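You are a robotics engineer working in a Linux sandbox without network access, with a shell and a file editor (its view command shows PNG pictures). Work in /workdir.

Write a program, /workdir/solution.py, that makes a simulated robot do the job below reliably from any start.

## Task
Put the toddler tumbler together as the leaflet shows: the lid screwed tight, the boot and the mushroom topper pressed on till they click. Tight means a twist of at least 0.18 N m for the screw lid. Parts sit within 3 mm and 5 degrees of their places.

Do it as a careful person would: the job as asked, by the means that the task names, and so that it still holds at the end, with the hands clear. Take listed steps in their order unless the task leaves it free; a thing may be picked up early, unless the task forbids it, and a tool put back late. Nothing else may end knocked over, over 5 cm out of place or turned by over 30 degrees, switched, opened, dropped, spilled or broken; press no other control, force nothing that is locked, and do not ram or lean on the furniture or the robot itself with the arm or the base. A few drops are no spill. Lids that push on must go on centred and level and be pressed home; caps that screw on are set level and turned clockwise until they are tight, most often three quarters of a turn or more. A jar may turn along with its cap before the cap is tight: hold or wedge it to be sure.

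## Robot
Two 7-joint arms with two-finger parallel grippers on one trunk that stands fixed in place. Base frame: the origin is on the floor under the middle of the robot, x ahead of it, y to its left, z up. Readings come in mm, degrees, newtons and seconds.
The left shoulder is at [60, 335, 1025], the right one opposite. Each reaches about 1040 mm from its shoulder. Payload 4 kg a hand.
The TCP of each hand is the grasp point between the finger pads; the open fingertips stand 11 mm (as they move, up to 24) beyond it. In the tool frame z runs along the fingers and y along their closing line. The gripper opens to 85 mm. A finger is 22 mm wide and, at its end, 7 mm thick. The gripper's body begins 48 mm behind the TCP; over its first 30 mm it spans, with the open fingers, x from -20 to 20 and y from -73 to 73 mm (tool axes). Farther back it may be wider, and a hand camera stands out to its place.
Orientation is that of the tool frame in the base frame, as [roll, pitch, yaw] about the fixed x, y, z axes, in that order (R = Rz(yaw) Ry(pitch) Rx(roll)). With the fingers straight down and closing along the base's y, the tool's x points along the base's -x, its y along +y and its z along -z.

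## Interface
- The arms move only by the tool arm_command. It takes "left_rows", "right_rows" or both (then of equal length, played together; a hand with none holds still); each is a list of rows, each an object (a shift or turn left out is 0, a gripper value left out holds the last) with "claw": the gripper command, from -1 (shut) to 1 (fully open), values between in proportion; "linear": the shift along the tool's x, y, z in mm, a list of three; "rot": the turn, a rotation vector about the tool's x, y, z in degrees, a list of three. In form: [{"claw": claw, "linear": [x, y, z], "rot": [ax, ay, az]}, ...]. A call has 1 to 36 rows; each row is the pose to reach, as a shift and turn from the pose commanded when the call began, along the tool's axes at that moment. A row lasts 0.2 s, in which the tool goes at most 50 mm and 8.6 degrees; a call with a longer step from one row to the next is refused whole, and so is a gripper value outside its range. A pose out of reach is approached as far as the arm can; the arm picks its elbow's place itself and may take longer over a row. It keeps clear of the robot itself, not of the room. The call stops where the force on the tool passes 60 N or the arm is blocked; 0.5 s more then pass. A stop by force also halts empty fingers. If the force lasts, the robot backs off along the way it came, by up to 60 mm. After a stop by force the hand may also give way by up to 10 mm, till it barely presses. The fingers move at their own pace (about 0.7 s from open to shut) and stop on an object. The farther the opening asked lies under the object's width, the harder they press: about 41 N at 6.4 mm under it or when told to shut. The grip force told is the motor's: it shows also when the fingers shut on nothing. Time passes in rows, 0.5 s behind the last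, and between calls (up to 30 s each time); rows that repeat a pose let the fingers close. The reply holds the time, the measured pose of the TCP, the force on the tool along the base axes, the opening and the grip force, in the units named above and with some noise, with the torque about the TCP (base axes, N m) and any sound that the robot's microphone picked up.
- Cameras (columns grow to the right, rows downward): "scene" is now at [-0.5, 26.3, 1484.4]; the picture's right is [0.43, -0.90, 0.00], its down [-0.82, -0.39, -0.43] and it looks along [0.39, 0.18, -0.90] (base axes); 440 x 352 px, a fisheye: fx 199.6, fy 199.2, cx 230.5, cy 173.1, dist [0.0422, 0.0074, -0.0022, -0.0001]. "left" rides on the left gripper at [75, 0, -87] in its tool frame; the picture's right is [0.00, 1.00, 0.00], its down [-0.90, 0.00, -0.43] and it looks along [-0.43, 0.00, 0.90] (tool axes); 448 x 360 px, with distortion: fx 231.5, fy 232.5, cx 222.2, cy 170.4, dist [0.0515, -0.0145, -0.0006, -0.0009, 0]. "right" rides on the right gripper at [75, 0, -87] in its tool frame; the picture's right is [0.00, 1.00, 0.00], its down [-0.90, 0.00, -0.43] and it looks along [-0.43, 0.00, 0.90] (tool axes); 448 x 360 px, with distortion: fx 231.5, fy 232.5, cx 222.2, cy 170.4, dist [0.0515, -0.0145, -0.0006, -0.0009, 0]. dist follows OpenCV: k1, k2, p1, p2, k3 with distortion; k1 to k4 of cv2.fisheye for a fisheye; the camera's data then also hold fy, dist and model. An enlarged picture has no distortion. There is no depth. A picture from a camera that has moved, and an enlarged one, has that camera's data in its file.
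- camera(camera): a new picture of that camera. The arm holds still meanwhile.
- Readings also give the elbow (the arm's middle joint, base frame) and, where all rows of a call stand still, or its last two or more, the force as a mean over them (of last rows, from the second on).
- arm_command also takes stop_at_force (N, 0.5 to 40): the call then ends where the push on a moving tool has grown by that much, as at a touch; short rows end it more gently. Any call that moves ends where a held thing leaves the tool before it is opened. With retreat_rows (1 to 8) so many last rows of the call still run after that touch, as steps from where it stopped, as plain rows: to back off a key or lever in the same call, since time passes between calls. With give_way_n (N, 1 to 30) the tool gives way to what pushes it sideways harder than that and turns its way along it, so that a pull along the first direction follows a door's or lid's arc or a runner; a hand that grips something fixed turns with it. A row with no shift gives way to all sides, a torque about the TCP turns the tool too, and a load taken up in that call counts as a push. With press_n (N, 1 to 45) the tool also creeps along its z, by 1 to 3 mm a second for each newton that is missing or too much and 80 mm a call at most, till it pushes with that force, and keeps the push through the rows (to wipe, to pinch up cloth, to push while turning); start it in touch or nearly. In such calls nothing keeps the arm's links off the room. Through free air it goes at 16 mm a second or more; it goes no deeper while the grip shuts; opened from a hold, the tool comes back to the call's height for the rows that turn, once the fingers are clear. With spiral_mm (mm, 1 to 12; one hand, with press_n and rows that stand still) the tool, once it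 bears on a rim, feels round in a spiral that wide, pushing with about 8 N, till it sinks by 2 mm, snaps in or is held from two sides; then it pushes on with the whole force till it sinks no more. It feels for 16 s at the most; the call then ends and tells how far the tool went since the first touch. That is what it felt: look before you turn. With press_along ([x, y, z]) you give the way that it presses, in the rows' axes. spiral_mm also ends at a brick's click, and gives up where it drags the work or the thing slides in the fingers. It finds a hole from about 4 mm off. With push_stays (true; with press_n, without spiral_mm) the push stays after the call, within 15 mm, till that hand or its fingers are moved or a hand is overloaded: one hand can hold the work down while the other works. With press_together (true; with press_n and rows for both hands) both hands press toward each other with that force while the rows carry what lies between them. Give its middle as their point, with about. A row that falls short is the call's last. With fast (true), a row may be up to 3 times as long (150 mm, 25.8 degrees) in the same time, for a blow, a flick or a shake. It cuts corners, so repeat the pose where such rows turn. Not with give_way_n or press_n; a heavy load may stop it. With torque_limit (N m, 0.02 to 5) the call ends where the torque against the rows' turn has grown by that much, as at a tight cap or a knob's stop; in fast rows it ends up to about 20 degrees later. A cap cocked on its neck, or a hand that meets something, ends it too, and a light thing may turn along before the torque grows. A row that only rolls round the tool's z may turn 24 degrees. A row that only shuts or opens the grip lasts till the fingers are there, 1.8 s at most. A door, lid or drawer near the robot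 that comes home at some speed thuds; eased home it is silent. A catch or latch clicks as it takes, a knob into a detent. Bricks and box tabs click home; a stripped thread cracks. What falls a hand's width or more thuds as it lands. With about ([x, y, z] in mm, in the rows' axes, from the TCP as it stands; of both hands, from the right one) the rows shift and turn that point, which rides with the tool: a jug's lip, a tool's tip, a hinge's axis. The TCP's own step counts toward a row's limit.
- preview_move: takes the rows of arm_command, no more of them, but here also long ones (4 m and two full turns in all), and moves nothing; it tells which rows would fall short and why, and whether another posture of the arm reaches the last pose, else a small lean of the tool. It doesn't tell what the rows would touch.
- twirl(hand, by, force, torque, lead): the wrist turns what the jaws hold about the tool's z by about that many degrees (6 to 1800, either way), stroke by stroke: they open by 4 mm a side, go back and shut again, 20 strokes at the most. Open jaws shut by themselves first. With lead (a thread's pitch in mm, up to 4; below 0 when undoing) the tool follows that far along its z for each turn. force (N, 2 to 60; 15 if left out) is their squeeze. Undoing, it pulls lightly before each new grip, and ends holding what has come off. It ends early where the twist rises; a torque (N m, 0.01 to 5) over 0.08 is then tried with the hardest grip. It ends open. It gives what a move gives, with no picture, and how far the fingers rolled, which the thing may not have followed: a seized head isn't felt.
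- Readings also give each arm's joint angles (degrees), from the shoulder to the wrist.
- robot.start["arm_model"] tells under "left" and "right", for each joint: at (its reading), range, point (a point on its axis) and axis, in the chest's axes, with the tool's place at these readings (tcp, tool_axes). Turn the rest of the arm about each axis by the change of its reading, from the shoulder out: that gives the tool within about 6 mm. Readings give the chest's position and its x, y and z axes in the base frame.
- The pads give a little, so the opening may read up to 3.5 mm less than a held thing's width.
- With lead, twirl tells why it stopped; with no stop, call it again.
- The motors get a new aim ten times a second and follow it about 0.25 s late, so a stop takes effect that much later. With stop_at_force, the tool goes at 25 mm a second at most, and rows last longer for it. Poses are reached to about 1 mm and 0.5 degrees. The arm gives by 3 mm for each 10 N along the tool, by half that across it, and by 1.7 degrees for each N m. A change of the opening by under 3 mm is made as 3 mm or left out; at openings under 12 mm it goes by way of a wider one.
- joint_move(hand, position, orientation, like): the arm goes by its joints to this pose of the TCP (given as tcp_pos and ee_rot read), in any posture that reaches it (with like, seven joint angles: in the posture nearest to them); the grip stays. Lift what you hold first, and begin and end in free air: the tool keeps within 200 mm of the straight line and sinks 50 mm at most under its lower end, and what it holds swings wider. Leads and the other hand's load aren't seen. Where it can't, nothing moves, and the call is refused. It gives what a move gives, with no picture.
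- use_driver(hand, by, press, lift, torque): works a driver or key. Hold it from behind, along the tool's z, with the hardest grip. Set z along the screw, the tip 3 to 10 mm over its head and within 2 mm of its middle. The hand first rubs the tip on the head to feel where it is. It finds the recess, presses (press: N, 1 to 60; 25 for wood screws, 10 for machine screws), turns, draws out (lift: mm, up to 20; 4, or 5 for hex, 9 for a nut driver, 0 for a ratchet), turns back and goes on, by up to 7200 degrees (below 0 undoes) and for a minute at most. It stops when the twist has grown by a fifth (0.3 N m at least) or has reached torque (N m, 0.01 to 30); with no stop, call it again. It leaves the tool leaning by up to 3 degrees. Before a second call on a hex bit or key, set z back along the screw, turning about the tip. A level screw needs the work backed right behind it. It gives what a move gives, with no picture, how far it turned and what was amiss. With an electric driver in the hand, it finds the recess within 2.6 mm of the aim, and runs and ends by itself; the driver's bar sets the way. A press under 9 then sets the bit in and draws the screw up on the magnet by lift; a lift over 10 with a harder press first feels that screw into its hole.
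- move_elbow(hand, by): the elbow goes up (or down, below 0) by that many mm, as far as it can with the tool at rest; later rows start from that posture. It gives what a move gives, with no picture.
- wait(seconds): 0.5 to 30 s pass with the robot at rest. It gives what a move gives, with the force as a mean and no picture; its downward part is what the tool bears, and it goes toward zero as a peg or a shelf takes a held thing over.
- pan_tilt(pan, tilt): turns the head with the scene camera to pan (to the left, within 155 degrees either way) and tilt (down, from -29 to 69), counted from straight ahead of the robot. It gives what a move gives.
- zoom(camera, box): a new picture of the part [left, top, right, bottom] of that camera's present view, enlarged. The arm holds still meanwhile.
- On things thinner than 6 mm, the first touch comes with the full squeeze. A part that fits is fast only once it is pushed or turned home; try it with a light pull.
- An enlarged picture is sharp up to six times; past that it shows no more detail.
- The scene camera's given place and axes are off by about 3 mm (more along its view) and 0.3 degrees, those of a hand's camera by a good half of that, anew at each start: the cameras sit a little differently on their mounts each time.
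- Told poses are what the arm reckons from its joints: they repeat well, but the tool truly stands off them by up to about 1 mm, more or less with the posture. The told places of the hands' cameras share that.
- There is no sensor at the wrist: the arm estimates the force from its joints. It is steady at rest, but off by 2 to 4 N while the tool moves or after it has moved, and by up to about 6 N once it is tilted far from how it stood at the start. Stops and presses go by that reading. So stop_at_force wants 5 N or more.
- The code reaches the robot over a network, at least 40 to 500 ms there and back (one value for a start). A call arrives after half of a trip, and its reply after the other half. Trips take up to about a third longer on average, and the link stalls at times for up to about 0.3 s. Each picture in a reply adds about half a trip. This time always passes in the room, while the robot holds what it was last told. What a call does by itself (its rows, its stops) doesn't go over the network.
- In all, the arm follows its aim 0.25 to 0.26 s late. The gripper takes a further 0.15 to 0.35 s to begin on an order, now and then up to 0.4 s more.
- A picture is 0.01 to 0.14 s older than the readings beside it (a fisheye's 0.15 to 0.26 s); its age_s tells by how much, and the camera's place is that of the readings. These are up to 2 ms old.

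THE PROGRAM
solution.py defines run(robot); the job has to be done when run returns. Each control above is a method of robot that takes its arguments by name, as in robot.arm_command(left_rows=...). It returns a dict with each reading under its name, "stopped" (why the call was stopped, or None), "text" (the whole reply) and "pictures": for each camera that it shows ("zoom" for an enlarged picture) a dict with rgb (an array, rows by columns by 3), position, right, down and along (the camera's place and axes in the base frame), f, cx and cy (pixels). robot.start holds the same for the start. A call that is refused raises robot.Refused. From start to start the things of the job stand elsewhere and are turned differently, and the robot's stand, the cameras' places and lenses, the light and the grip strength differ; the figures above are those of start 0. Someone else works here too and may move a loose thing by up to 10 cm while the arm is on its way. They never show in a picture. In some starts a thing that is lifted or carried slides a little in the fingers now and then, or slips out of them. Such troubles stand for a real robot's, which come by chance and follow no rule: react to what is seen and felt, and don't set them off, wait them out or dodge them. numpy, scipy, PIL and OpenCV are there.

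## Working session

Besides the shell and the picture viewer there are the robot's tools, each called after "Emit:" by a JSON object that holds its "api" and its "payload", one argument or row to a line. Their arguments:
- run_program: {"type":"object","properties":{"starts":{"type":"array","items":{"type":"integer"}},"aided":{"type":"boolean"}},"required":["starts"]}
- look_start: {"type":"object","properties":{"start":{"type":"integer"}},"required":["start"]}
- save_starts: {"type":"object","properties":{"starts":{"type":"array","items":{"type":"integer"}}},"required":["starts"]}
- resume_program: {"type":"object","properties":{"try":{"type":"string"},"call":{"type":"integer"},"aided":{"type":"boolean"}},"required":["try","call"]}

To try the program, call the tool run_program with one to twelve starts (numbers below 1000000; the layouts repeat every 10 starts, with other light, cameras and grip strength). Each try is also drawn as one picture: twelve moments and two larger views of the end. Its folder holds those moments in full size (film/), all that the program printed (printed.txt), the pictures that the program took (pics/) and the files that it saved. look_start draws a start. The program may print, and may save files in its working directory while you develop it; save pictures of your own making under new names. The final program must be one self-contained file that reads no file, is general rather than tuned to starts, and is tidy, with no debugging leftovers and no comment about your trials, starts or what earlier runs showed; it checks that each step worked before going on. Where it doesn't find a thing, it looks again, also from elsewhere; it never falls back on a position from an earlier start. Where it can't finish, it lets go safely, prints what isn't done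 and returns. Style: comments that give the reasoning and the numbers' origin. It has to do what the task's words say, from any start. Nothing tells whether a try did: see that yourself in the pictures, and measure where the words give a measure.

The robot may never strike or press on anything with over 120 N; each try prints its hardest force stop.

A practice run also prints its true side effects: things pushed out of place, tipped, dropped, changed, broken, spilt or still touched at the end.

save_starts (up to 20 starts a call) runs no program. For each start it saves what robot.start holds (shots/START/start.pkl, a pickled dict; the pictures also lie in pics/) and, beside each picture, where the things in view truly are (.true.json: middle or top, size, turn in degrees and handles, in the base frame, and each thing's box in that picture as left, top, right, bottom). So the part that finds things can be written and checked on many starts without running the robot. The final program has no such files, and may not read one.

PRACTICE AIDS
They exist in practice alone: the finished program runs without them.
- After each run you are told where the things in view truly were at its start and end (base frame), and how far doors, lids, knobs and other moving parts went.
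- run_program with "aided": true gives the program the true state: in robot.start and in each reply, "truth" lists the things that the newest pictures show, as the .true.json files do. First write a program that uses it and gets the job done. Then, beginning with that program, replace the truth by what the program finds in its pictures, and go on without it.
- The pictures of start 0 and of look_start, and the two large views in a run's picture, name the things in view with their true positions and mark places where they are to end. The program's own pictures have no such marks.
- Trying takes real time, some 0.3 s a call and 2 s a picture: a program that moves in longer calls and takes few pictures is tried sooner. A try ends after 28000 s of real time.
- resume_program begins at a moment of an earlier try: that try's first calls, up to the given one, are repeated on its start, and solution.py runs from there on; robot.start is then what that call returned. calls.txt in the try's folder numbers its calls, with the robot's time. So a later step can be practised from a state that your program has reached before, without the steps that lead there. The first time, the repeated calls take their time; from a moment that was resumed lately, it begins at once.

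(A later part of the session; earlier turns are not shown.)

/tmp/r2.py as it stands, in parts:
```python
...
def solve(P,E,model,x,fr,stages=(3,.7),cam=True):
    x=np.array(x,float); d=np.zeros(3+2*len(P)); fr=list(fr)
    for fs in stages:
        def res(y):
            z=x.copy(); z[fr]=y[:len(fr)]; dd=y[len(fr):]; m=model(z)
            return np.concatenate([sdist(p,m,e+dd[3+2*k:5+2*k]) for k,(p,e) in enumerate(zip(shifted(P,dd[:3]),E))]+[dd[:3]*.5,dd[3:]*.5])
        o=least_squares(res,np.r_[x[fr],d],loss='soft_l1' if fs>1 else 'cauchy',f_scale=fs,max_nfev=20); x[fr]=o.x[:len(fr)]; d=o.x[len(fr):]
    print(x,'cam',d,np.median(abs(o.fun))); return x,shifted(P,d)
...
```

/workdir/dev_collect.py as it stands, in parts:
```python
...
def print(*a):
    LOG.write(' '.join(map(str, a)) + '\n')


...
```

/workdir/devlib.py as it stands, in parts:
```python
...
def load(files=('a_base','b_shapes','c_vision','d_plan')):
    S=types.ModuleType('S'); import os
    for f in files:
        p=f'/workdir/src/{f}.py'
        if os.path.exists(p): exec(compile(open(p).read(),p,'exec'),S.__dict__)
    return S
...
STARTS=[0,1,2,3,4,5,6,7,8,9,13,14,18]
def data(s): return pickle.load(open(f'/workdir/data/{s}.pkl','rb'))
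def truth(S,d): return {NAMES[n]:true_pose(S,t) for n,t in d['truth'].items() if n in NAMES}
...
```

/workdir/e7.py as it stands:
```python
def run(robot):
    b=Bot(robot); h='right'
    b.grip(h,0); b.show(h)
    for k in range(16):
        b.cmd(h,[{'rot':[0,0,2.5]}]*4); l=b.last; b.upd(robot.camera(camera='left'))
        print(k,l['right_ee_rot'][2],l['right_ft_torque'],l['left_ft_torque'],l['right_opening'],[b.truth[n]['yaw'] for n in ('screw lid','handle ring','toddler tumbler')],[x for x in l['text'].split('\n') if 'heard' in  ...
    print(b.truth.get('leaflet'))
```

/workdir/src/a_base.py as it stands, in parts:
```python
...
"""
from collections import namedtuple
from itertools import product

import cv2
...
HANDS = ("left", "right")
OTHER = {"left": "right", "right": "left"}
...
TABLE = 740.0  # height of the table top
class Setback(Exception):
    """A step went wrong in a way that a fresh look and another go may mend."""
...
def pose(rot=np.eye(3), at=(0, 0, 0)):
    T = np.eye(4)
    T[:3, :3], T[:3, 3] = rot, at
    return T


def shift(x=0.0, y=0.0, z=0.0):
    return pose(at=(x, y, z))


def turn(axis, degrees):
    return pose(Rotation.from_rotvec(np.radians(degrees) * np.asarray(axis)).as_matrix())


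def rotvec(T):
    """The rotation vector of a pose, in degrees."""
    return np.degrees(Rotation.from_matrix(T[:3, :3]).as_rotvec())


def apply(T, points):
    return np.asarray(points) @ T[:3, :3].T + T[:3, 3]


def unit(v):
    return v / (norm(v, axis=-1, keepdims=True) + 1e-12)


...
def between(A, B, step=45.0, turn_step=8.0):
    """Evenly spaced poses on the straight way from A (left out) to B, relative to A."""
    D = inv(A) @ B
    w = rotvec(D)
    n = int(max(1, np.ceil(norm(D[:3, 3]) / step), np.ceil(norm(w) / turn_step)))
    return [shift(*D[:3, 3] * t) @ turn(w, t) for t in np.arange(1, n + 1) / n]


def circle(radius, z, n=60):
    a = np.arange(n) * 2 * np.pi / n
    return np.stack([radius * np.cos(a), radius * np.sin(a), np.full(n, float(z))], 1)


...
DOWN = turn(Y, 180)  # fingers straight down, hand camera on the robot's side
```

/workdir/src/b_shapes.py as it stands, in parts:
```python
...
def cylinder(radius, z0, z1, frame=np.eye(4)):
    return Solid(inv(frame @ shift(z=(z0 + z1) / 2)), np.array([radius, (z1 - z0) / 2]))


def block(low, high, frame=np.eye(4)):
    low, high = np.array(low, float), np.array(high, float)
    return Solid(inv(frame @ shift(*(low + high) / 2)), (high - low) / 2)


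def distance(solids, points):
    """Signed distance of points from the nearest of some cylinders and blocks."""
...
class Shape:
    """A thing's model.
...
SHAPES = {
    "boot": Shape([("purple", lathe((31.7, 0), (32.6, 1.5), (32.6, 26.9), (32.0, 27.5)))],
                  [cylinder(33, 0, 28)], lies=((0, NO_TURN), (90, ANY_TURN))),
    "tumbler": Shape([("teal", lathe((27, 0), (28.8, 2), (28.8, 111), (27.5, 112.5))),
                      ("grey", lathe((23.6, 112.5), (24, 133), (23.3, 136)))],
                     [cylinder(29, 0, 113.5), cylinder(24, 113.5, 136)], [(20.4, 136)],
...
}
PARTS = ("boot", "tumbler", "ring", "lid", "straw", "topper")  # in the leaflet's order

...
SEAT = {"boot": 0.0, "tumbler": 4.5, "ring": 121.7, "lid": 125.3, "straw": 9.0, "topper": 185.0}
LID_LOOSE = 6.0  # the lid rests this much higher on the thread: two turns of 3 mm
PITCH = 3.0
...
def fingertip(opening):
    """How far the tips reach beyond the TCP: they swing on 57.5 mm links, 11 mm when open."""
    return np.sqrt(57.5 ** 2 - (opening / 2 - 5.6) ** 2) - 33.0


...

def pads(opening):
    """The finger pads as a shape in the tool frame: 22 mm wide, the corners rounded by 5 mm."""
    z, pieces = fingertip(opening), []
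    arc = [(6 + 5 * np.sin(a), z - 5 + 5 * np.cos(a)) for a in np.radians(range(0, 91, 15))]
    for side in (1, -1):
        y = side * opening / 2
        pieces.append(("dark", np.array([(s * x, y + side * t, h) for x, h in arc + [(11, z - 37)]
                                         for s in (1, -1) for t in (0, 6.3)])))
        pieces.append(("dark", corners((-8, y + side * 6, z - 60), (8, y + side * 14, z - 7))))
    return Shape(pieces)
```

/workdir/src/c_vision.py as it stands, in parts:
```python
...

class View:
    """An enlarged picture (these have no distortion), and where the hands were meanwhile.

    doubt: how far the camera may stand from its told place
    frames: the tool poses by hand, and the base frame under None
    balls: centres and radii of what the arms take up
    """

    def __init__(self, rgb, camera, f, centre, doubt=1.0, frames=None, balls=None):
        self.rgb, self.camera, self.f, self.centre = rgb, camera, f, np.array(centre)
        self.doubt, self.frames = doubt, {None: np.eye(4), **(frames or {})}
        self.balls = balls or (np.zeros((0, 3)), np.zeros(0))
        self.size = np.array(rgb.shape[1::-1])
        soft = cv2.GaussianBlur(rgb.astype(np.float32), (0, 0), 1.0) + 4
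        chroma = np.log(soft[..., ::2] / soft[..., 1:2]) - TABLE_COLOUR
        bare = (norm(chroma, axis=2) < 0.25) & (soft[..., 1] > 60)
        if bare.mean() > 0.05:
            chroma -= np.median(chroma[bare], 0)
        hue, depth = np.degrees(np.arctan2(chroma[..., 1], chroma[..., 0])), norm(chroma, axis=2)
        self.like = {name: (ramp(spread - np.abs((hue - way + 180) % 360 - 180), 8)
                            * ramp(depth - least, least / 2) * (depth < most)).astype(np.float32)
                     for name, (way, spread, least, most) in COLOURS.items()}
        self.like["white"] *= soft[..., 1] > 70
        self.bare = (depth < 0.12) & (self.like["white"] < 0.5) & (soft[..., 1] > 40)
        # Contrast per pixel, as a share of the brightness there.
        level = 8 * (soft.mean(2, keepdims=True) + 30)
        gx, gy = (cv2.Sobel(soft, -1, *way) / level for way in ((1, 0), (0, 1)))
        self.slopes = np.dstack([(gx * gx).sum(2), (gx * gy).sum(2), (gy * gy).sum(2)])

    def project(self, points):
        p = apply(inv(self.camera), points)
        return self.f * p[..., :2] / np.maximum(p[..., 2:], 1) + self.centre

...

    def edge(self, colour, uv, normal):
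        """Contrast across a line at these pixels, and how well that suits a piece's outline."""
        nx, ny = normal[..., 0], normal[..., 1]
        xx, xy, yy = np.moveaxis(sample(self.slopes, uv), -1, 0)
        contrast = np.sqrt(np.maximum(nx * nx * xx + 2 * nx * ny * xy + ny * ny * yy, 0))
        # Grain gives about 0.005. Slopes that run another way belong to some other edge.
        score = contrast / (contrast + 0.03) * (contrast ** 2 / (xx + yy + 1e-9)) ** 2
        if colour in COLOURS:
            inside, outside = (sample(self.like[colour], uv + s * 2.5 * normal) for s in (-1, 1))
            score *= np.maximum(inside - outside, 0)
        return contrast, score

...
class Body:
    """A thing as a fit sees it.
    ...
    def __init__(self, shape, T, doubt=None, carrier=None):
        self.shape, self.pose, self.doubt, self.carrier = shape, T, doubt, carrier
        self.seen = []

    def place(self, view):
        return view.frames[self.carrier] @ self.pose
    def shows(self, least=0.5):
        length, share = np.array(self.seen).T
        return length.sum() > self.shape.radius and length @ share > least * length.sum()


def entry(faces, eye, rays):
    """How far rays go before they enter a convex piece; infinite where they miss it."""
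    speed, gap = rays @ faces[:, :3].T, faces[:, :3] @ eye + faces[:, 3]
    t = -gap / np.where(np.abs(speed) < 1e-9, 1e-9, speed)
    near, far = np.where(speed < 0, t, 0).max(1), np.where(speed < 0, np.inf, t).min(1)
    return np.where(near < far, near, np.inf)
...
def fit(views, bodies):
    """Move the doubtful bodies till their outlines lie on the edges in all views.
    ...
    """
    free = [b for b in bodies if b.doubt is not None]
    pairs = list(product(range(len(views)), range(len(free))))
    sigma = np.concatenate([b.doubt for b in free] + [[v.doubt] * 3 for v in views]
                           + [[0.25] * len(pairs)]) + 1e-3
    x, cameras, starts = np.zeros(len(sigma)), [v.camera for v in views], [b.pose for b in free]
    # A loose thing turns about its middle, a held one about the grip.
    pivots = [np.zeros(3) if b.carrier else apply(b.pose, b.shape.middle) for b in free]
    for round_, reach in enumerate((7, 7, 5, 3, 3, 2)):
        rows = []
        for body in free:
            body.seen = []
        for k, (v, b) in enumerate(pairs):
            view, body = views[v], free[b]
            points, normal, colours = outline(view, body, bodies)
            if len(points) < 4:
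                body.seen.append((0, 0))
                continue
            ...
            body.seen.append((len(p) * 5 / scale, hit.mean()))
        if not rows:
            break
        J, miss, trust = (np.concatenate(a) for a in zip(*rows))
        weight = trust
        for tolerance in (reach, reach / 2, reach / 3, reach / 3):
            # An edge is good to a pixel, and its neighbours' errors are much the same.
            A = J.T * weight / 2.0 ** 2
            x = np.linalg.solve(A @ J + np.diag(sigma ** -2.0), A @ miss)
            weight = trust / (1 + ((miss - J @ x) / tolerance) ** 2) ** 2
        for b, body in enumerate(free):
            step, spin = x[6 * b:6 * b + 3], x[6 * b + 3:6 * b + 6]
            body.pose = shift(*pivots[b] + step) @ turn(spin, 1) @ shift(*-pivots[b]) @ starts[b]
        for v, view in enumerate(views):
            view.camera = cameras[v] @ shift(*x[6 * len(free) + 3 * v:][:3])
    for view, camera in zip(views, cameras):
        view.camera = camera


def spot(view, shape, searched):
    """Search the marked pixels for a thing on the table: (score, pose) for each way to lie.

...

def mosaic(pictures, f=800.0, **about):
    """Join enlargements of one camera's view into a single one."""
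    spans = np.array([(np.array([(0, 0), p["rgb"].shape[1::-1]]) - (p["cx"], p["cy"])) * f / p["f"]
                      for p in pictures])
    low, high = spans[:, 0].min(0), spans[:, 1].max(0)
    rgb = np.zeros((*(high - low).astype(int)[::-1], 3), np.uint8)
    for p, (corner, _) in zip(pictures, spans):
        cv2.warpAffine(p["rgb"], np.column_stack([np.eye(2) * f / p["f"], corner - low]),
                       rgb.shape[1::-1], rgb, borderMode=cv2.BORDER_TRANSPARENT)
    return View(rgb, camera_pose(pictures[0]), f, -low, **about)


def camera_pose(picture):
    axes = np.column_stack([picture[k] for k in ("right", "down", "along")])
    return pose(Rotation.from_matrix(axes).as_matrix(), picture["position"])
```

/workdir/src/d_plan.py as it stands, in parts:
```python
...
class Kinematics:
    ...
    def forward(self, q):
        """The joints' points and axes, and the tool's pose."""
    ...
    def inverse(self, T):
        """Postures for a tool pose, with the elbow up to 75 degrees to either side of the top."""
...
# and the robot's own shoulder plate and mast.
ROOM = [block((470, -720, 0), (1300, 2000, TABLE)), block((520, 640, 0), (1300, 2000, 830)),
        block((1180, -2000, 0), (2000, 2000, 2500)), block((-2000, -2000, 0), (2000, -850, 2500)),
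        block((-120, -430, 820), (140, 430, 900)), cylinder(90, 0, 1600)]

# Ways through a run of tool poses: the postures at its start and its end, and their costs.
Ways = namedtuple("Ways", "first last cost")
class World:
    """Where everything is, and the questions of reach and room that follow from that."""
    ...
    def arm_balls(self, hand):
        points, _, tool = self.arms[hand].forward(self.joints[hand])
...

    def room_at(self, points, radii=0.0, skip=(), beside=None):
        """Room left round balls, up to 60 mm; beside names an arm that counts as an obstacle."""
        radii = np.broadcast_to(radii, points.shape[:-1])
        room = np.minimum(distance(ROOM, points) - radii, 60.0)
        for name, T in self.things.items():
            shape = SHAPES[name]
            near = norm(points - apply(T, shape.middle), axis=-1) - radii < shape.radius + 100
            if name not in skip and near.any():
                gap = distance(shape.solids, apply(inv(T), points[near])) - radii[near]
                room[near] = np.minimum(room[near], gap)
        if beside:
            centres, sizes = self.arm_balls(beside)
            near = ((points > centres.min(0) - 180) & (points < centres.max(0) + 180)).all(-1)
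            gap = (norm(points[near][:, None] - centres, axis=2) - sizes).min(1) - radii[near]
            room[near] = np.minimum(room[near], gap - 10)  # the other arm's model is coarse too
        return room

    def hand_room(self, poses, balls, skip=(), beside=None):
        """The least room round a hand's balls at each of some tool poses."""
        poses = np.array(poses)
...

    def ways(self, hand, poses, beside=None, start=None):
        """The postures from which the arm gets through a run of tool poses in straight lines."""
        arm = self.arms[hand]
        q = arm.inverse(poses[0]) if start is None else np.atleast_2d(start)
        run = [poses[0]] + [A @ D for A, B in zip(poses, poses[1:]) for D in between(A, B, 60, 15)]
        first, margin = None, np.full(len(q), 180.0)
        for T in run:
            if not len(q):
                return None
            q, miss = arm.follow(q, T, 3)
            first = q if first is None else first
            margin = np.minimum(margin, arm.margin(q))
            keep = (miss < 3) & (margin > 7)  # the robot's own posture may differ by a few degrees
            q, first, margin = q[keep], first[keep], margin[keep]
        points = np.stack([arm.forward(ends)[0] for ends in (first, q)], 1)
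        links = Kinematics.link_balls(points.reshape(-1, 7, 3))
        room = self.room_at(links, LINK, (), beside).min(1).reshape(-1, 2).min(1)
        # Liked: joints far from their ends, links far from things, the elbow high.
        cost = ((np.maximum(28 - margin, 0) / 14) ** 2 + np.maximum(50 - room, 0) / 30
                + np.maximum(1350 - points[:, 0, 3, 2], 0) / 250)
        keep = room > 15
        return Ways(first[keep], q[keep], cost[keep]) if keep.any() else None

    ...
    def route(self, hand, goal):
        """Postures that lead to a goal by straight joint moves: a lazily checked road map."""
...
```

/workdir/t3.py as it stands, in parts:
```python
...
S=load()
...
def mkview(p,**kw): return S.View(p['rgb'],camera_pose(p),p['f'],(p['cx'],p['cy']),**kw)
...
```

View /tmp/m1.png

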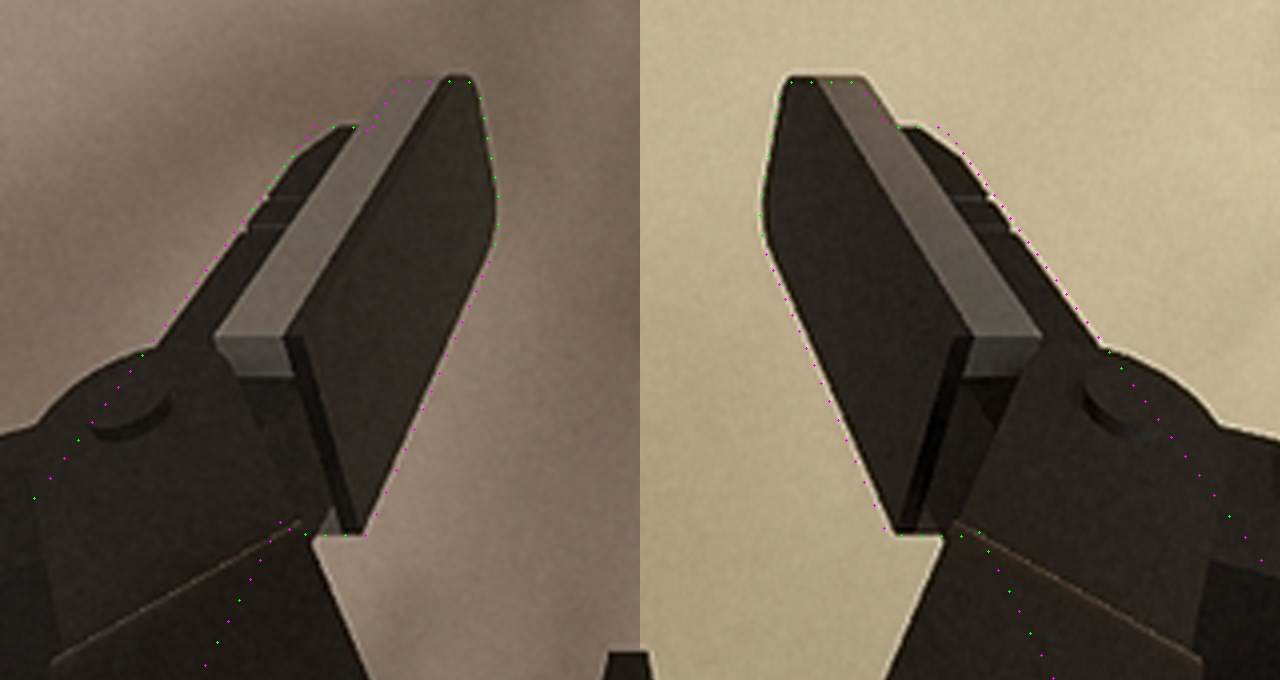

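```bash
cd /workdir && cat > t7.py <<'E'
from t3 import *
def pads(opening,dz=0,L=37.5,w=11,t1=7):
    z=S.fingertip(opening)+dz
    arc = [(w-5 + 5 * np.sin(a), z - 5 + 5 * np.cos(a)) for a in np.radians(range(0, 91, 15))]
    return S.Shape([("grey", np.array([(s * x, side*(opening/2 + t), h) for x, h in arc + [(w, z - L)] for s in (1, -1) for t in (0, t1)])) for side in (1,-1)])
D={s:data(s) for s in STARTS}
for kw in ({},{'dz':.5},{'dz':1},{'w':10.6},{'dz':.5,'w':10.6,'t1':6.5}):
  E=[];C=[];SH=[]
  for s in STARTS:
    d=D[s]; T=truth(S,d); w=S.World(d['start']); corr={}
    for h in S.HANDS:
        p,tool,op=d['pads'][h]
        v=mkview(p,frames={h:tool},doubt=0)
        b=S.Body(pads(op,**kw),np.eye(4),(2,2,2,0,0,0),h)
        S.fit([v],[b]); corr[h]=b.pose; C.append(b.pose[:3,3]); SH.append(b.seen[0][1])
    for n,h,p,tool,op,jo,tr in d['close']:
        if n not in('boot','lid','topper'): continue
        w.joints,w.opening=jo,op
        balls=[np.concatenate(a) for a in zip(*[w.arm_balls(x) for x in S.HANDS])]
        v=mkview(p,balls=balls,doubt=0); v.camera=tool[h]@S.inv(corr[h])@S.inv(tool[h])@v.camera
        b=S.Body(S.SHAPES[n],T[n],(3,3,.1,.1,.1,0))
        S.fit([v],[b]+[S.Body(S.SHAPES[m],Q) for m,Q in T.items() if m!=n])
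        E.append((S.apply(b.pose,b.shape.middle)-S.apply(T[n],b.shape.middle))@tool[h][:3,:3])
  E=np.array(E); C=np.array(C); print(kw,E.mean(0),E.std(0),np.abs(E).max(0),'corr',C.mean(0),C.std(0),np.mean(SH).round(2),np.min(SH).round(2))
E
python3 t7.py
```

```text
{} [-0.75  0.08  0.08] [0.55 0.63 0.18] [2.21 2.45 0.72] corr [0.31 0.09 1.09] [1.23 0.81 1.27] 0.86 0.79
{'dz': 0.5} [-0.51  0.08  0.07] [0.54 0.62 0.15] [1.9  2.42 0.62] corr [0.31 0.09 0.61] [1.23 0.81 1.27] 0.86 0.8
{'dz': 1} [-0.28  0.08  0.05] [0.54 0.62 0.12] [1.63 2.41 0.55] corr [0.31 0.09 0.15] [1.23 0.81 1.26] 0.87 0.81
{'w': 10.6} [-0.76  0.08  0.09] [0.56 0.63 0.19] [2.29 2.46 0.75] corr [0.43 0.09 0.89] [1.22 0.81 1.23] 0.85 0.79
{'dz': 0.5, 'w': 10.6, 't1': 6.5} [-0.83  0.08  0.1 ] [0.57 0.63 0.2 ] [2.29 2.45 0.76] corr [0.77 0.08 0.26] [1.2  0.81 1.2 ] 0.87 0.82
```

```bash
cd /workdir && cut -c1-330 runs/009_start5/printed.txt | tail -22; grep -n "twirl\|torque" e5.py e6.py e7.py | cut -c1-220; cut -c1-300 runs/010_start5/printed.txt | tail -16
```

```text
 t 161.2 right [592.8, -52.6, 896.9] [179.9, 0.0, -179.8] F [-0.3, -2.0, 0.4] T [-0.13, 0.3, 0.11] op 56.7 48.2 J [47.5, 51.6, 45.5, 64.7, 144.8, -76.7, -5.7] stop stopped in row 13 (right hand): the force on the tool changed by as mu
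   TRUE screw lid {'centre': [592.0, -52.0, 888.0], 'yaw': 110.0, 'tilt': 0, 'foot_top_z': [871.0, 905.0]}
   TRUE toddler tumbler {'centre': [592.0, -52.0, 813.0], 'yaw': 142.0, 'tilt': 0, 'foot_top_z': [745.0, 881.0]}
turn0 t 163.3 right [592.8, -51.0, 896.7] [-180.0, 0.1, -175.7] F [-0.3, -1.4, -0.5] T [0.04, -0.21, 0.03] op 56.7 47.8 J [47.4, 51.5, 44.8, 64.5, 145.5, -76.4, -2.2] stop stopped in row 3 (right hand): the torque grew by the amount asked; th
 t 163.3 left [593.0, -51.1, 806.6] [179.0, -77.9, -27.4] F [-4.5, 2.6, -2.2] T [-0.4, -0.68, -0.15] op 57.7 48.1 J [38.9, 67.9, -3.2, 118.2, -12.1, -84.4, 1.4] stop stopped in row 3 (right hand): the torque grew by the amount asked; th
   TRUE screw lid {'centre': [593.0, -51.0, 888.0], 'yaw': 110.0, 'tilt': 0, 'foot_top_z': [871.0, 905.0]}
   TRUE toddler tumbler {'centre': [593.0, -51.0, 813.0], 'yaw': 143.0, 'tilt': 0, 'foot_top_z': [745.0, 881.0]}
twirl t 199.3 right [592.7, -50.8, 894.3] [-179.6, 0.4, -174.3] F [-1.5, 0.7, -0.1] T [-0.08, -0.23, 0.01] op 70.3 0.0 J [45.8, 50.3, 39.7, 64.9, 149.8, -74.2, -3.3] stop 
    >> ['fingers rolled: 360.0', 'strokes: 4']
   TRUE screw lid {'centre': [593.0, -51.0, 885.0], 'yaw': 111.0, 'tilt': 0, 'foot_top_z': [868.0, 902.0]}
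   TRUE toddler tumbler {'centre': [593.0, -52.0, 813.0], 'yaw': 143.0, 'tilt': 0, 'foot_top_z': [745.0, 881.0]}
   TRUE handle ring {'centre': [593.0, -52.0, 828.0], 'yaw': 64.0, 'tilt': 0, 'foot_top_z': [790.0, 865.0]}
twirl t 238.0 right [592.9, -51.3, 892.3] [-179.3, 0.8, -174.9] F [0.5, 0.4, 1.7] T [-0.03, 0.19, 0.12] op 70.3 0.0 J [44.8, 49.6, 36.5, 65.4, 152.6, -72.6, -5.6] stop 
    >> ['fingers rolled: 360.0', 'strokes: 4']
   TRUE screw lid {'centre': [593.0, -51.0, 882.0], 'yaw': 111.0, 'tilt': 0, 'foot_top_z': [865.0, 899.0]}
   TRUE toddler tumbler {'centre': [593.0, -51.0, 813.0], 'yaw': 143.0, 'tilt': 0, 'foot_top_z': [745.0, 881.0]}
   TRUE handle ring {'centre': [593.0, -52.0, 828.0], 'yaw': 64.0, 'tilt': 0, 'foot_top_z': [790.0, 865.0]}
twirl t 250.7 right [592.5, -51.9, 892.9] [-179.4, 0.8, -178.6] F [0.0, 2.2, 0.6] T [-0.4, 0.02, 0.13] op 70.3 0.0 J [45.2, 49.7, 37.6, 65.6, 151.7, -72.9, -8.7] stop the twist at the wrist rose to the torque asked for
    >> ['fingers rolled: 1.0', 'strokes: 2', 'stopped: the twist at the wrist rose to the torque asked for']
   TRUE screw lid {'centre': [593.0, -51.0, 882.0], 'yaw': 105.0, 'tilt': 0, 'foot_top_z': [865.0, 899.0]}
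   TRUE toddler tumbler {'centre': [593.0, -51.0, 813.0], 'yaw': 143.0, 'tilt': 0, 'foot_top_z': [745.0, 881.0]}
   TRUE handle ring {'centre': [593.0, -52.0, 828.0], 'yaw': 64.0, 'tilt': 0, 'foot_top_z': [790.0, 865.0]}
e6.py:13:        r=b.cmd(h,[{'rot':[0,0,-7.5*i]} for i in range(1,13)] if k<2 else [{'rot':[0,0,7.5*i]} for i in range(1,9)],press_n=6,torque_limit=.4); b.show(h,f'turn{k}'); b.show('left'); tr(b,'screw lid','toddler tum
e6.py:18:        r=b.upd(robot.twirl(hand=h,by=360,force=40,torque=.4,lead=3)); b.show(h,'twirl'); tr(b,'screw lid','toddler tumbler','handle ring');b.zoom('left',[80,0,368,230])
e7.py:6:        print(k,l['right_ee_rot'][2],l['right_ft_torque'],l['left_ft_torque'],l['right_opening'],[b.truth[n]['yaw'] for n in ('screw lid','handle ring','toddler tumbler')],[x for x in l['text'].split('\n') if 'he
1 178.3 [-0.17, -0.1, 1.21] [-0.51, -0.84, -1.43] 56.7 [103.0, 64.0, 141.0] []
2 175.7 [-0.34, -0.34, 0.97] [-0.47, -0.81, -1.51] 56.7 [103.0, 63.0, 141.0] []
3 173.5 [-0.13, -0.19, 1.39] [-0.45, -0.8, -1.52] 56.7 [102.0, 63.0, 141.0] []
4 170.8 [-0.27, -0.26, 1.25] [-0.58, -0.8, -1.63] 56.7 [102.0, 63.0, 141.0] []
5 167.9 [-0.19, -0.34, 1.01] [-0.41, -0.77, -1.24] 56.7 [103.0, 64.0, 142.0] []
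6 165.5 [-0.45, -0.19, 1.04] [-0.52, -0.79, -1.2] 56.7 [103.0, 64.0, 142.0] []
7 163.1 [-0.14, -0.15, 0.98] [-0.55, -0.74, -1.31] 56.7 [102.0, 63.0, 141.0] []
8 160.8 [-0.2, -0.11, 0.99] [-0.49, -0.77, -1.35] 56.7 [102.0, 63.0, 141.0] []
9 157.9 [-0.33, -0.17, 1.09] [-0.56, -0.68, -1.28] 56.7 [102.0, 63.0, 141.0] []
10 155.7 [-0.27, -0.05, 1.05] [-0.63, -0.8, -1.24] 56.7 [102.0, 63.0, 141.0] []
11 153.3 [-0.1, -0.26, 1.14] [-0.61, -0.74, -1.38] 56.7 [102.0, 63.0, 141.0] []
12 150.8 [-0.13, 0.15, 1.15] [-0.66, -0.76, -1.43] 56.7 [102.0, 63.0, 141.0] []
13 148.4 [-0.29, -0.05, 1.15] [-0.59, -0.8, -1.32] 56.7 [101.0, 63.0, 141.0] []
14 145.5 [-0.35, 0.24, 0.9] [-0.59, -0.61, -1.15] 56.7 [102.0, 63.0, 141.0] []
15 143.0 [-0.29, 0.23, 1.01] [-0.56, -0.58, -1.18] 56.7 [102.0, 63.0, 141.0] []
{'name': 'leaflet', 'centre': [1008.0, 95.0, 873.0], 'size': [420.0, 193.0, 265.0], 'yaw': -79.0, 'tilt': 0, 'foot_top_z': [740.0, 1005.0]}
```

```bash
cd /workdir && python3 - <<'E'
p='src/b_shapes.py'; s=open(p).read()
i=s.index('def pads(opening)')
s=s[:i]+'''def pads(opening):
    """The finger pads in the tool frame as pictures show them: 22 by 37.5 mm, corners rounded."""
    z = fingertip(opening) + 1.2
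    edge = [(6 + 5 * np.sin(a), z - 5 + 5 * np.cos(a)) for a in np.radians(range(0, 91, 15))]
    edge.append((11, z - 37.5))
    return Shape([("grey", np.array([(s * x, side * (opening / 2 + y), z) for x, z in edge
                                     for s in (1, -1) for y in (0, 7)])) for side in (1, -1)])
'''
s=s.replace('''PARTS = ("boot"''','''SHAPES["cup"] = Shape([(colour, points + (0, 0, z)) for name, z in (("tumbler", 4.5), ("boot", 0))
                       for colour, points in SHAPES[name].pieces if colour != "grey"])
PARTS = ("boot"''')
s=s.replace('''LID_LOOSE = 6.0''','''# What each part goes into or onto, and how high the mouth of that lies in its own frame.
MATE = {"tumbler": ("boot", 27.5), "ring": ("tumbler", 136.0), "lid": ("tumbler", 136.0),
        "straw": ("lid", 33.6), "topper": ("straw", 188.0)}
LID_LOOSE = 6.0''')
open(p,'w').write(s)

p='src/c_vision.py'; s=open(p).read()
old=s[s.index('class View:'):s.index('        soft = cv2.GaussianBlur')]
new='''class Sight:
    """A camera without distortion, and where the hands were when it looked.

    frames: the tool poses by hand; the base frame is added under None
    balls: centres and radii of what the arms take up
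    """

    def __init__(self, camera, f, centre, size, frames, balls):
        self.camera, self.f, self.centre, self.size = camera, f, np.array(centre), np.array(size)
        self.frames, self.balls = {None: np.eye(4), **frames}, balls

'''
geo=s[s.index('    def project(self, points):'):s.index('    def edge(self, colour')]
s=s.replace(geo,'')
s=s.replace(old,new+geo+'''
class View(Sight):
    """An enlarged picture; doubt is how far its camera may stand from the told place."""

    def __init__(self, rgb, camera, f, centre, frames, balls, doubt):
        super().__init__(camera, f, centre, rgb.shape[1::-1], frames, balls)
        self.rgb, self.doubt = rgb, doubt
''')
s=s.replace('''        self.seen = []

    def place''','''        self.seen, self.pivot, self.modes = [], None, None

    def place''')
s=s.replace('''        return length.sum() > self.shape.radius and length @ share > least * length.sum()
''','''        return length.sum() > self.shape.radius and length @ share > least * length.sum()

    def errors(self, view, point):
        """After a fit: how each independent error, at its likely size, would move a point."""
        frame = view.frames[self.carrier]
        lever = apply(inv(frame), point) - self.pivot
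        return frame[:3, :3] @ (self.modes[:3] + np.radians(np.cross(self.modes[3:].T, lever)).T)
''')
s=s.replace('''    for round_, reach in enumerate((7, 7, 5, 3, 3, 2)):
        rows = []''','''    information = prior = np.diag(sigma ** -2.0)
    for round_, reach in enumerate((7, 7, 5, 3, 3, 2)):
        rows = []''')
s=s.replace('''            x = np.linalg.solve(A @ J + np.diag(sigma ** -2.0), A @ miss)
''','''            information = A @ J + prior
            x = np.linalg.solve(information, A @ miss)
''')
s=s.replace('''    for view, camera in zip(views, cameras):
        view.camera = camera
''','''    for view, camera in zip(views, cameras):
        view.camera = camera
    modes = inv(np.linalg.cholesky(information)).T
    for b, body in enumerate(free):
        body.pivot, body.modes = pivots[b], modes[6 * b:6 * b + 6]
''')
old=s[s.index('def mosaic('):s.index('def camera_pose')]
new='''def mosaic(pictures):
    """Join enlargements of one camera's view: the picture, its focal length and its centre."""
    f = np.mean([p["f"] for p in pictures])
    spans = np.array([(np.array([(0, 0), p["rgb"].shape[1::-1]]) - (p["cx"], p["cy"])) * f / p["f"]
                      for p in pictures])
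    low, high = spans[:, 0].min(0), spans[:, 1].max(0)
    rgb = np.zeros((*np.round(high - low).astype(int)[::-1], 3), np.uint8)
    for p, (corner, _) in zip(pictures, spans):
        cv2.warpAffine(p["rgb"], np.column_stack([np.eye(2) * f / p["f"], corner - low]),
                       rgb.shape[1::-1], rgb, borderMode=cv2.BORDER_TRANSPARENT)
    return rgb, f, -low


'''
s=s.replace(old,new)
open(p,'w').write(s)

p='src/d_plan.py'; s=open(p).read()
old=s[s.index('ROOM = ['):s.index('# Ways through')]
new='''ROOM = {"table": [block((430, -760, 0), (1300, 2000, TABLE))],
        "rest": [block((520, 640, 0), (1300, 2000, 830)),
                 block((1180, -2000, 0), (2000, 2000, 2500)),
                 block((-2000, -2000, 0), (2000, -850, 2500)),
                 block((-120, -430, 820), (140, 430, 900)), cylinder(90, 0, 1600)]}

'''
s=s.replace(old,new)
s=s.replace('''        room = np.minimum(distance(ROOM, points) - radii, 60.0)
''','''        fixed = [solid for name in ROOM if name not in skip for solid in ROOM[name]]
        room = np.minimum(distance(fixed, points) - radii, 60.0)
''')
s=s.replace('''    def ways(self, hand, poses, beside=None, start=None):''','''    def run_room(self, run, balls, skip=(), beside=None):
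        """The least room round a hand's balls on the straight ways through some tool poses."""
        return self.hand_room(along_run(run, 12, 8), balls, skip, beside).min()

    def ways(self, hand, run, beside=None, start=None):''')
s=s.replace('''        q = arm.inverse(poses[0]) if start is None else np.atleast_2d(start)
        run = [poses[0]] + [A @ D for A, B in zip(poses, poses[1:]) for D in between(A, B, 60, 15)]
        first, margin = None, np.full(len(q), 180.0)
        for T in run:''','''        q = arm.inverse(run[0]) if start is None else np.atleast_2d(start)
        first, margin = None, np.full(len(q), 180.0)
        for T in along_run(run, 70, 20):''')
open(p,'w').write(s)

p='src/a_base.py'; s=open(p).read()
s=s.replace('''def circle(radius''','''def along_run(run, step, turn_step):
    """Closely spaced poses on the straight ways through a run of poses."""
    return [run[0]] + [A @ D for A, B in zip(run, run[1:]) for D in between(A, B, step, turn_step)]


def circle(radius''')
s=s.replace('from collections import namedtuple\n','from collections import namedtuple\nfrom contextlib import contextmanager\n')
open(p,'w').write(s)
E
cat > src/e_rig.py <<'E'


# --------------------------------------------------------------------------------- the robot

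SHUT_EMPTY = 3.5  # the thinnest part is 8 mm, and the pads give by up to 3.5


class Rig(World):
    """The robot's controls and cameras, with the world kept up to date."""

    def __init__(self, robot):
        super().__init__(robot.start)
        self.robot, self.tool, self.twist, self.clicked = robot, {}, {}, False
        self.read(robot.start)
        self.lens = dict(robot.start["pictures"])
        self.mount = {h: inv(self.tool[h]) @ camera_pose(self.lens[h]) for h in HANDS}
        self.offset = {camera: np.zeros(3) for camera in self.lens}  # true place less told place

    def read(self, reply):
        for h in HANDS if "left_ee_rot" in reply else ():
            rot = Rotation.from_euler("xyz", reply[h + "_ee_rot"], degrees=True).as_matrix()
            self.tool[h] = pose(rot, reply[h + "_tcp_pos"])
            self.joints[h] = np.array(reply[h + "_joint angles"])
            self.opening[h] = reply[h + "_opening"]
            self.twist[h] = reply[h + "_ft_torque"][2]

    def call(self, control, **arguments):
        try:
            reply = getattr(self.robot, control)(**arguments)
        except self.robot.Refused as refusal:
            raise Setback(f"{control} was refused: {refusal}") from None
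        self.read(reply)
        self.clicked |= any(line.startswith("heard") and ("snap" in line or "click" in line)
                            for line in reply.get("text", "").split("\n"))
        for hand in list(self.loads):
            if self.opening[hand] < SHUT_EMPTY:
                raise Setback(f"the {self.loads.pop(hand)[0]} slipped out of the fingers")
        return reply

    def rows(self, hand, rows, **options):
        """Play rows; tells why they stopped early, if they did."""
        return self.call("arm_command", **{hand + "_rows": rows}, **options)["stopped"]

    def move(self, hand, T, step=35.0, turn_step=8.0, **options):
        """Go straight to a pose, step mm in each row of 0.2 s."""
        step = max(step, norm(T[:3, 3] - self.tool[hand][:3, 3]) / 35)  # 36 rows at the most
        return self.rows(hand, [{"linear": D[:3, 3].tolist(), "rot": rotvec(D).tolist()}
                                for D in between(self.tool[hand], T, step, turn_step)], **options)

    def settle(self, hand, T):
        """A pose is reached to about 1 mm but read to 0.1, so move again by what is missing."""
        for _ in range(4):
            miss = inv(self.tool[hand]) @ T
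            if norm(miss[:3, 3]) < 0.3 and norm(rotvec(miss)) < 0.25:
                break
            if self.move(hand, T, 5, 3, stop_at_force=10):
                raise Setback(f"the {hand} hand touched something")

    def grip(self, hand, opening):
        self.rows(hand, [{"claw": min(opening / 42.5 - 1, 1.0)}])

    def travel(self, hand, T, q):
        """Go by a free route to tool pose T in posture q."""
        for goal in self.route(hand, q):
            # joint_move keeps near the straight line, so long swings are cut into short legs.
            start = self.joints[hand]
            for leg in np.linspace(start, goal, int(np.abs(goal - start).max() / 70) + 2)[1:]:
                P = T if np.allclose(leg, q) else self.arms[hand].forward(leg)[2][0]
                angles = Rotation.from_matrix(P[:3, :3]).as_euler("xyz", degrees=True)
                if self.call("joint_move", hand=hand, position=P[:3, 3].tolist(),
                             orientation=angles.tolist(), like=leg.tolist())["stopped"]:
                    raise Setback(f"the {hand} arm was stopped on its way")

    def go(self, options, purpose):
        """Of (cost, hand, run of tool poses), take the cheapest and travel to the run's start."""
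        ranked, best = [], np.inf
        for cost, hand, run in sorted(options, key=lambda option: option[0]):
            ways = cost < best and self.ways(hand, run, OTHER[hand])
            if ways:
                total = cost + ways.cost + norm(ways.first - self.joints[hand], axis=1) / 150
                ranked.append((total.min(), hand, run, ways.first[total.argmin()]))
                best = min(best, total.min())
        if not ranked:
            raise Setback(f"no way to {purpose}")
        _, hand, run, q = min(ranked, key=lambda option: option[0])
        self.travel(hand, run[0], q)
        return hand, run

    @contextmanager
    def visit(self, hand, opening):
        """Whatever happens in the block, the hand opens after it and backs out to where it was."""
        self.grip(hand, opening)
        outside = self.tool[hand]
        try:
            yield
        finally:
            if hand not in self.loads:
                if self.opening[hand] < opening - 3:
                    self.grip(hand, opening)
                self.move(hand, outside, 20)

    def park(self, hand):
        """To the side, where the arm is clear of the table and of the head camera's view."""
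        home = np.array([330, 480 if hand == "left" else -480, 1080])
        if norm(self.tool[hand][:3, 3] - home) > 20:
            self.go([(0, hand, [shift(*home) @ turn(Z, yaw) @ DOWN]) for yaw in (-45, 0, 45)],
                    f"park the {hand} arm")

    def balls(self):
        centres, radii = (np.concatenate(a) for a in zip(*map(self.arm_balls, HANDS)))
        return centres[radii > 0], radii[radii > 0]

    def enlarge(self, camera, points):
        lens = self.lens[camera]
        eye = self.tool[camera] @ self.mount[camera] if camera in HANDS else camera_pose(lens)
        p = apply(inv(eye), points)
        a = np.minimum(np.arctan2(norm(p[:, :2], axis=1), p[:, 2]), 1.2)
        r = np.tan(a) if camera in HANDS else a  # the head's lens is a fisheye
        uv = unit(p[:, :2]) * (lens["f"] * r * (1 + 0.045 * r * r))[:, None] + (lens["cx"], lens["cy"])
        size = np.array(lens["rgb"].shape[1::-1])
        low = np.clip(uv.min(0), 0, size - 60)
        box = np.append(low, np.clip(uv.max(0), low + 60, size)).astype(int).tolist()
        return self.call("zoom", camera=camera, box=box)["pictures"]["zoom"]

    def view(self, camera, *regions, doubt=0.0):
        """One picture that shows all the points of some regions."""
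        pictures = [self.enlarge(camera, points) for points in regions]
        rgb, f, centre = mosaic(pictures)
        eye = camera_pose(pictures[0]) @ shift(*self.offset[camera])
        return View(rgb, eye, f, centre, self.tool, self.balls(), doubt)

    def calibrate(self, hand):
        """A hand's camera sits up to 3 mm off its told place; its own fingers show by how much."""
        self.grip(hand, 85)
        fingers = Body(pads(self.opening[hand]), np.eye(4), (2, 2, 2, 0, 0, 0), hand)
        view = self.view(hand, apply(self.tool[hand], 1.15 * fingers.shape.points))
        view.balls = np.zeros((0, 3)), np.zeros(0)
        fit([view], [fingers])
        if fingers.shows():
            self.offset[hand] -= fingers.pose[:3, 3] @ self.mount[hand][:3, :3]

    def viewpoints(self, hand, target, distance, elevations):
        """Free tool poses whose camera looks at a point: (azimuth, elevation, pose) of each."""
        found = []
        for azimuth, elevation in product(range(-120, 121, 20), elevations):
            # The camera's picture is upside down when it rides on top of the hand.
            eye = (shift(*target) @ turn(Z, azimuth) @ turn(Y, 90 + elevation) @ turn(Z, 90)
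                   @ shift(z=-distance) @ turn(X, -8))  # the fingers fill the picture's lower part
            found.append((azimuth, elevation, eye @ inv(self.mount[hand])))
        room = self.hand_room([T for _, _, T in found], self.body(hand), (), OTHER[hand])
        return [option for option, r in zip(found, room) if r > 25]
E
python3 - <<'E'
import sys; sys.path.insert(0,'/workdir')
from devlib import *
S=load(('a_base','b_shapes','c_vision','d_plan','e_rig'))
d=data(0); st=d['start']
R=S.Rotation.from_euler('xyz',st['left_ee_rot'],degrees=True).as_matrix()
mount=S.inv(S.pose(R,st['left_tcp_pos']))@S.camera_pose(st['pictures']['left']); print(mount)
for sg in (8,-8):
  eye=S.shift(600,0,900)@S.turn(S.Z,0)@S.turn(S.Y,90+20)@S.turn(S.Z,90)@S.shift(z=-200)@S.turn(S.X,sg)
  print(eye@S.inv(mount), S.apply(S.inv(eye),[600,0,900]))
print(st.keys())
E
```

```text
[[ -0.    -0.9   -0.43  75.4 ]
 [  1.    -0.    -0.     0.  ]
 [  0.    -0.43   0.9  -86.8 ]
 [  0.     0.     0.     1.  ]]
[[ -0.8   -0.     0.59 524.26]
 [ -0.     1.     0.     0.06]
 [ -0.59  -0.    -0.8  943.31]
 [  0.     0.     0.     1.  ]] [  0.    27.83 198.05]
[[ -0.61  -0.     0.79 526.84]
 [ -0.     1.     0.     0.06]
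 [ -0.79  -0.    -0.61 975.2 ]
 [  0.     0.     0.     1.  ]] [  0.   -27.83 198.05]
dict_keys(['stopped', 'text', 'time_s', 'left_tcp_pos', 'left_ee_rot', 'left_contact_force', 'left_ft_torque', 'left_opening', 'left_grip_force', 'left_joint angles', 'left_elbow', 'right_tcp_pos', 'right_ee_rot', 'right_contact_force', 'right_ft_torque', 'right_opening', 'right_grip_force', 'right_joint angles', 'right_elbow', 'chest position', 'chest axes', 'head pan, tilt', 'truth', 'pictures', 'arm_model'])
```

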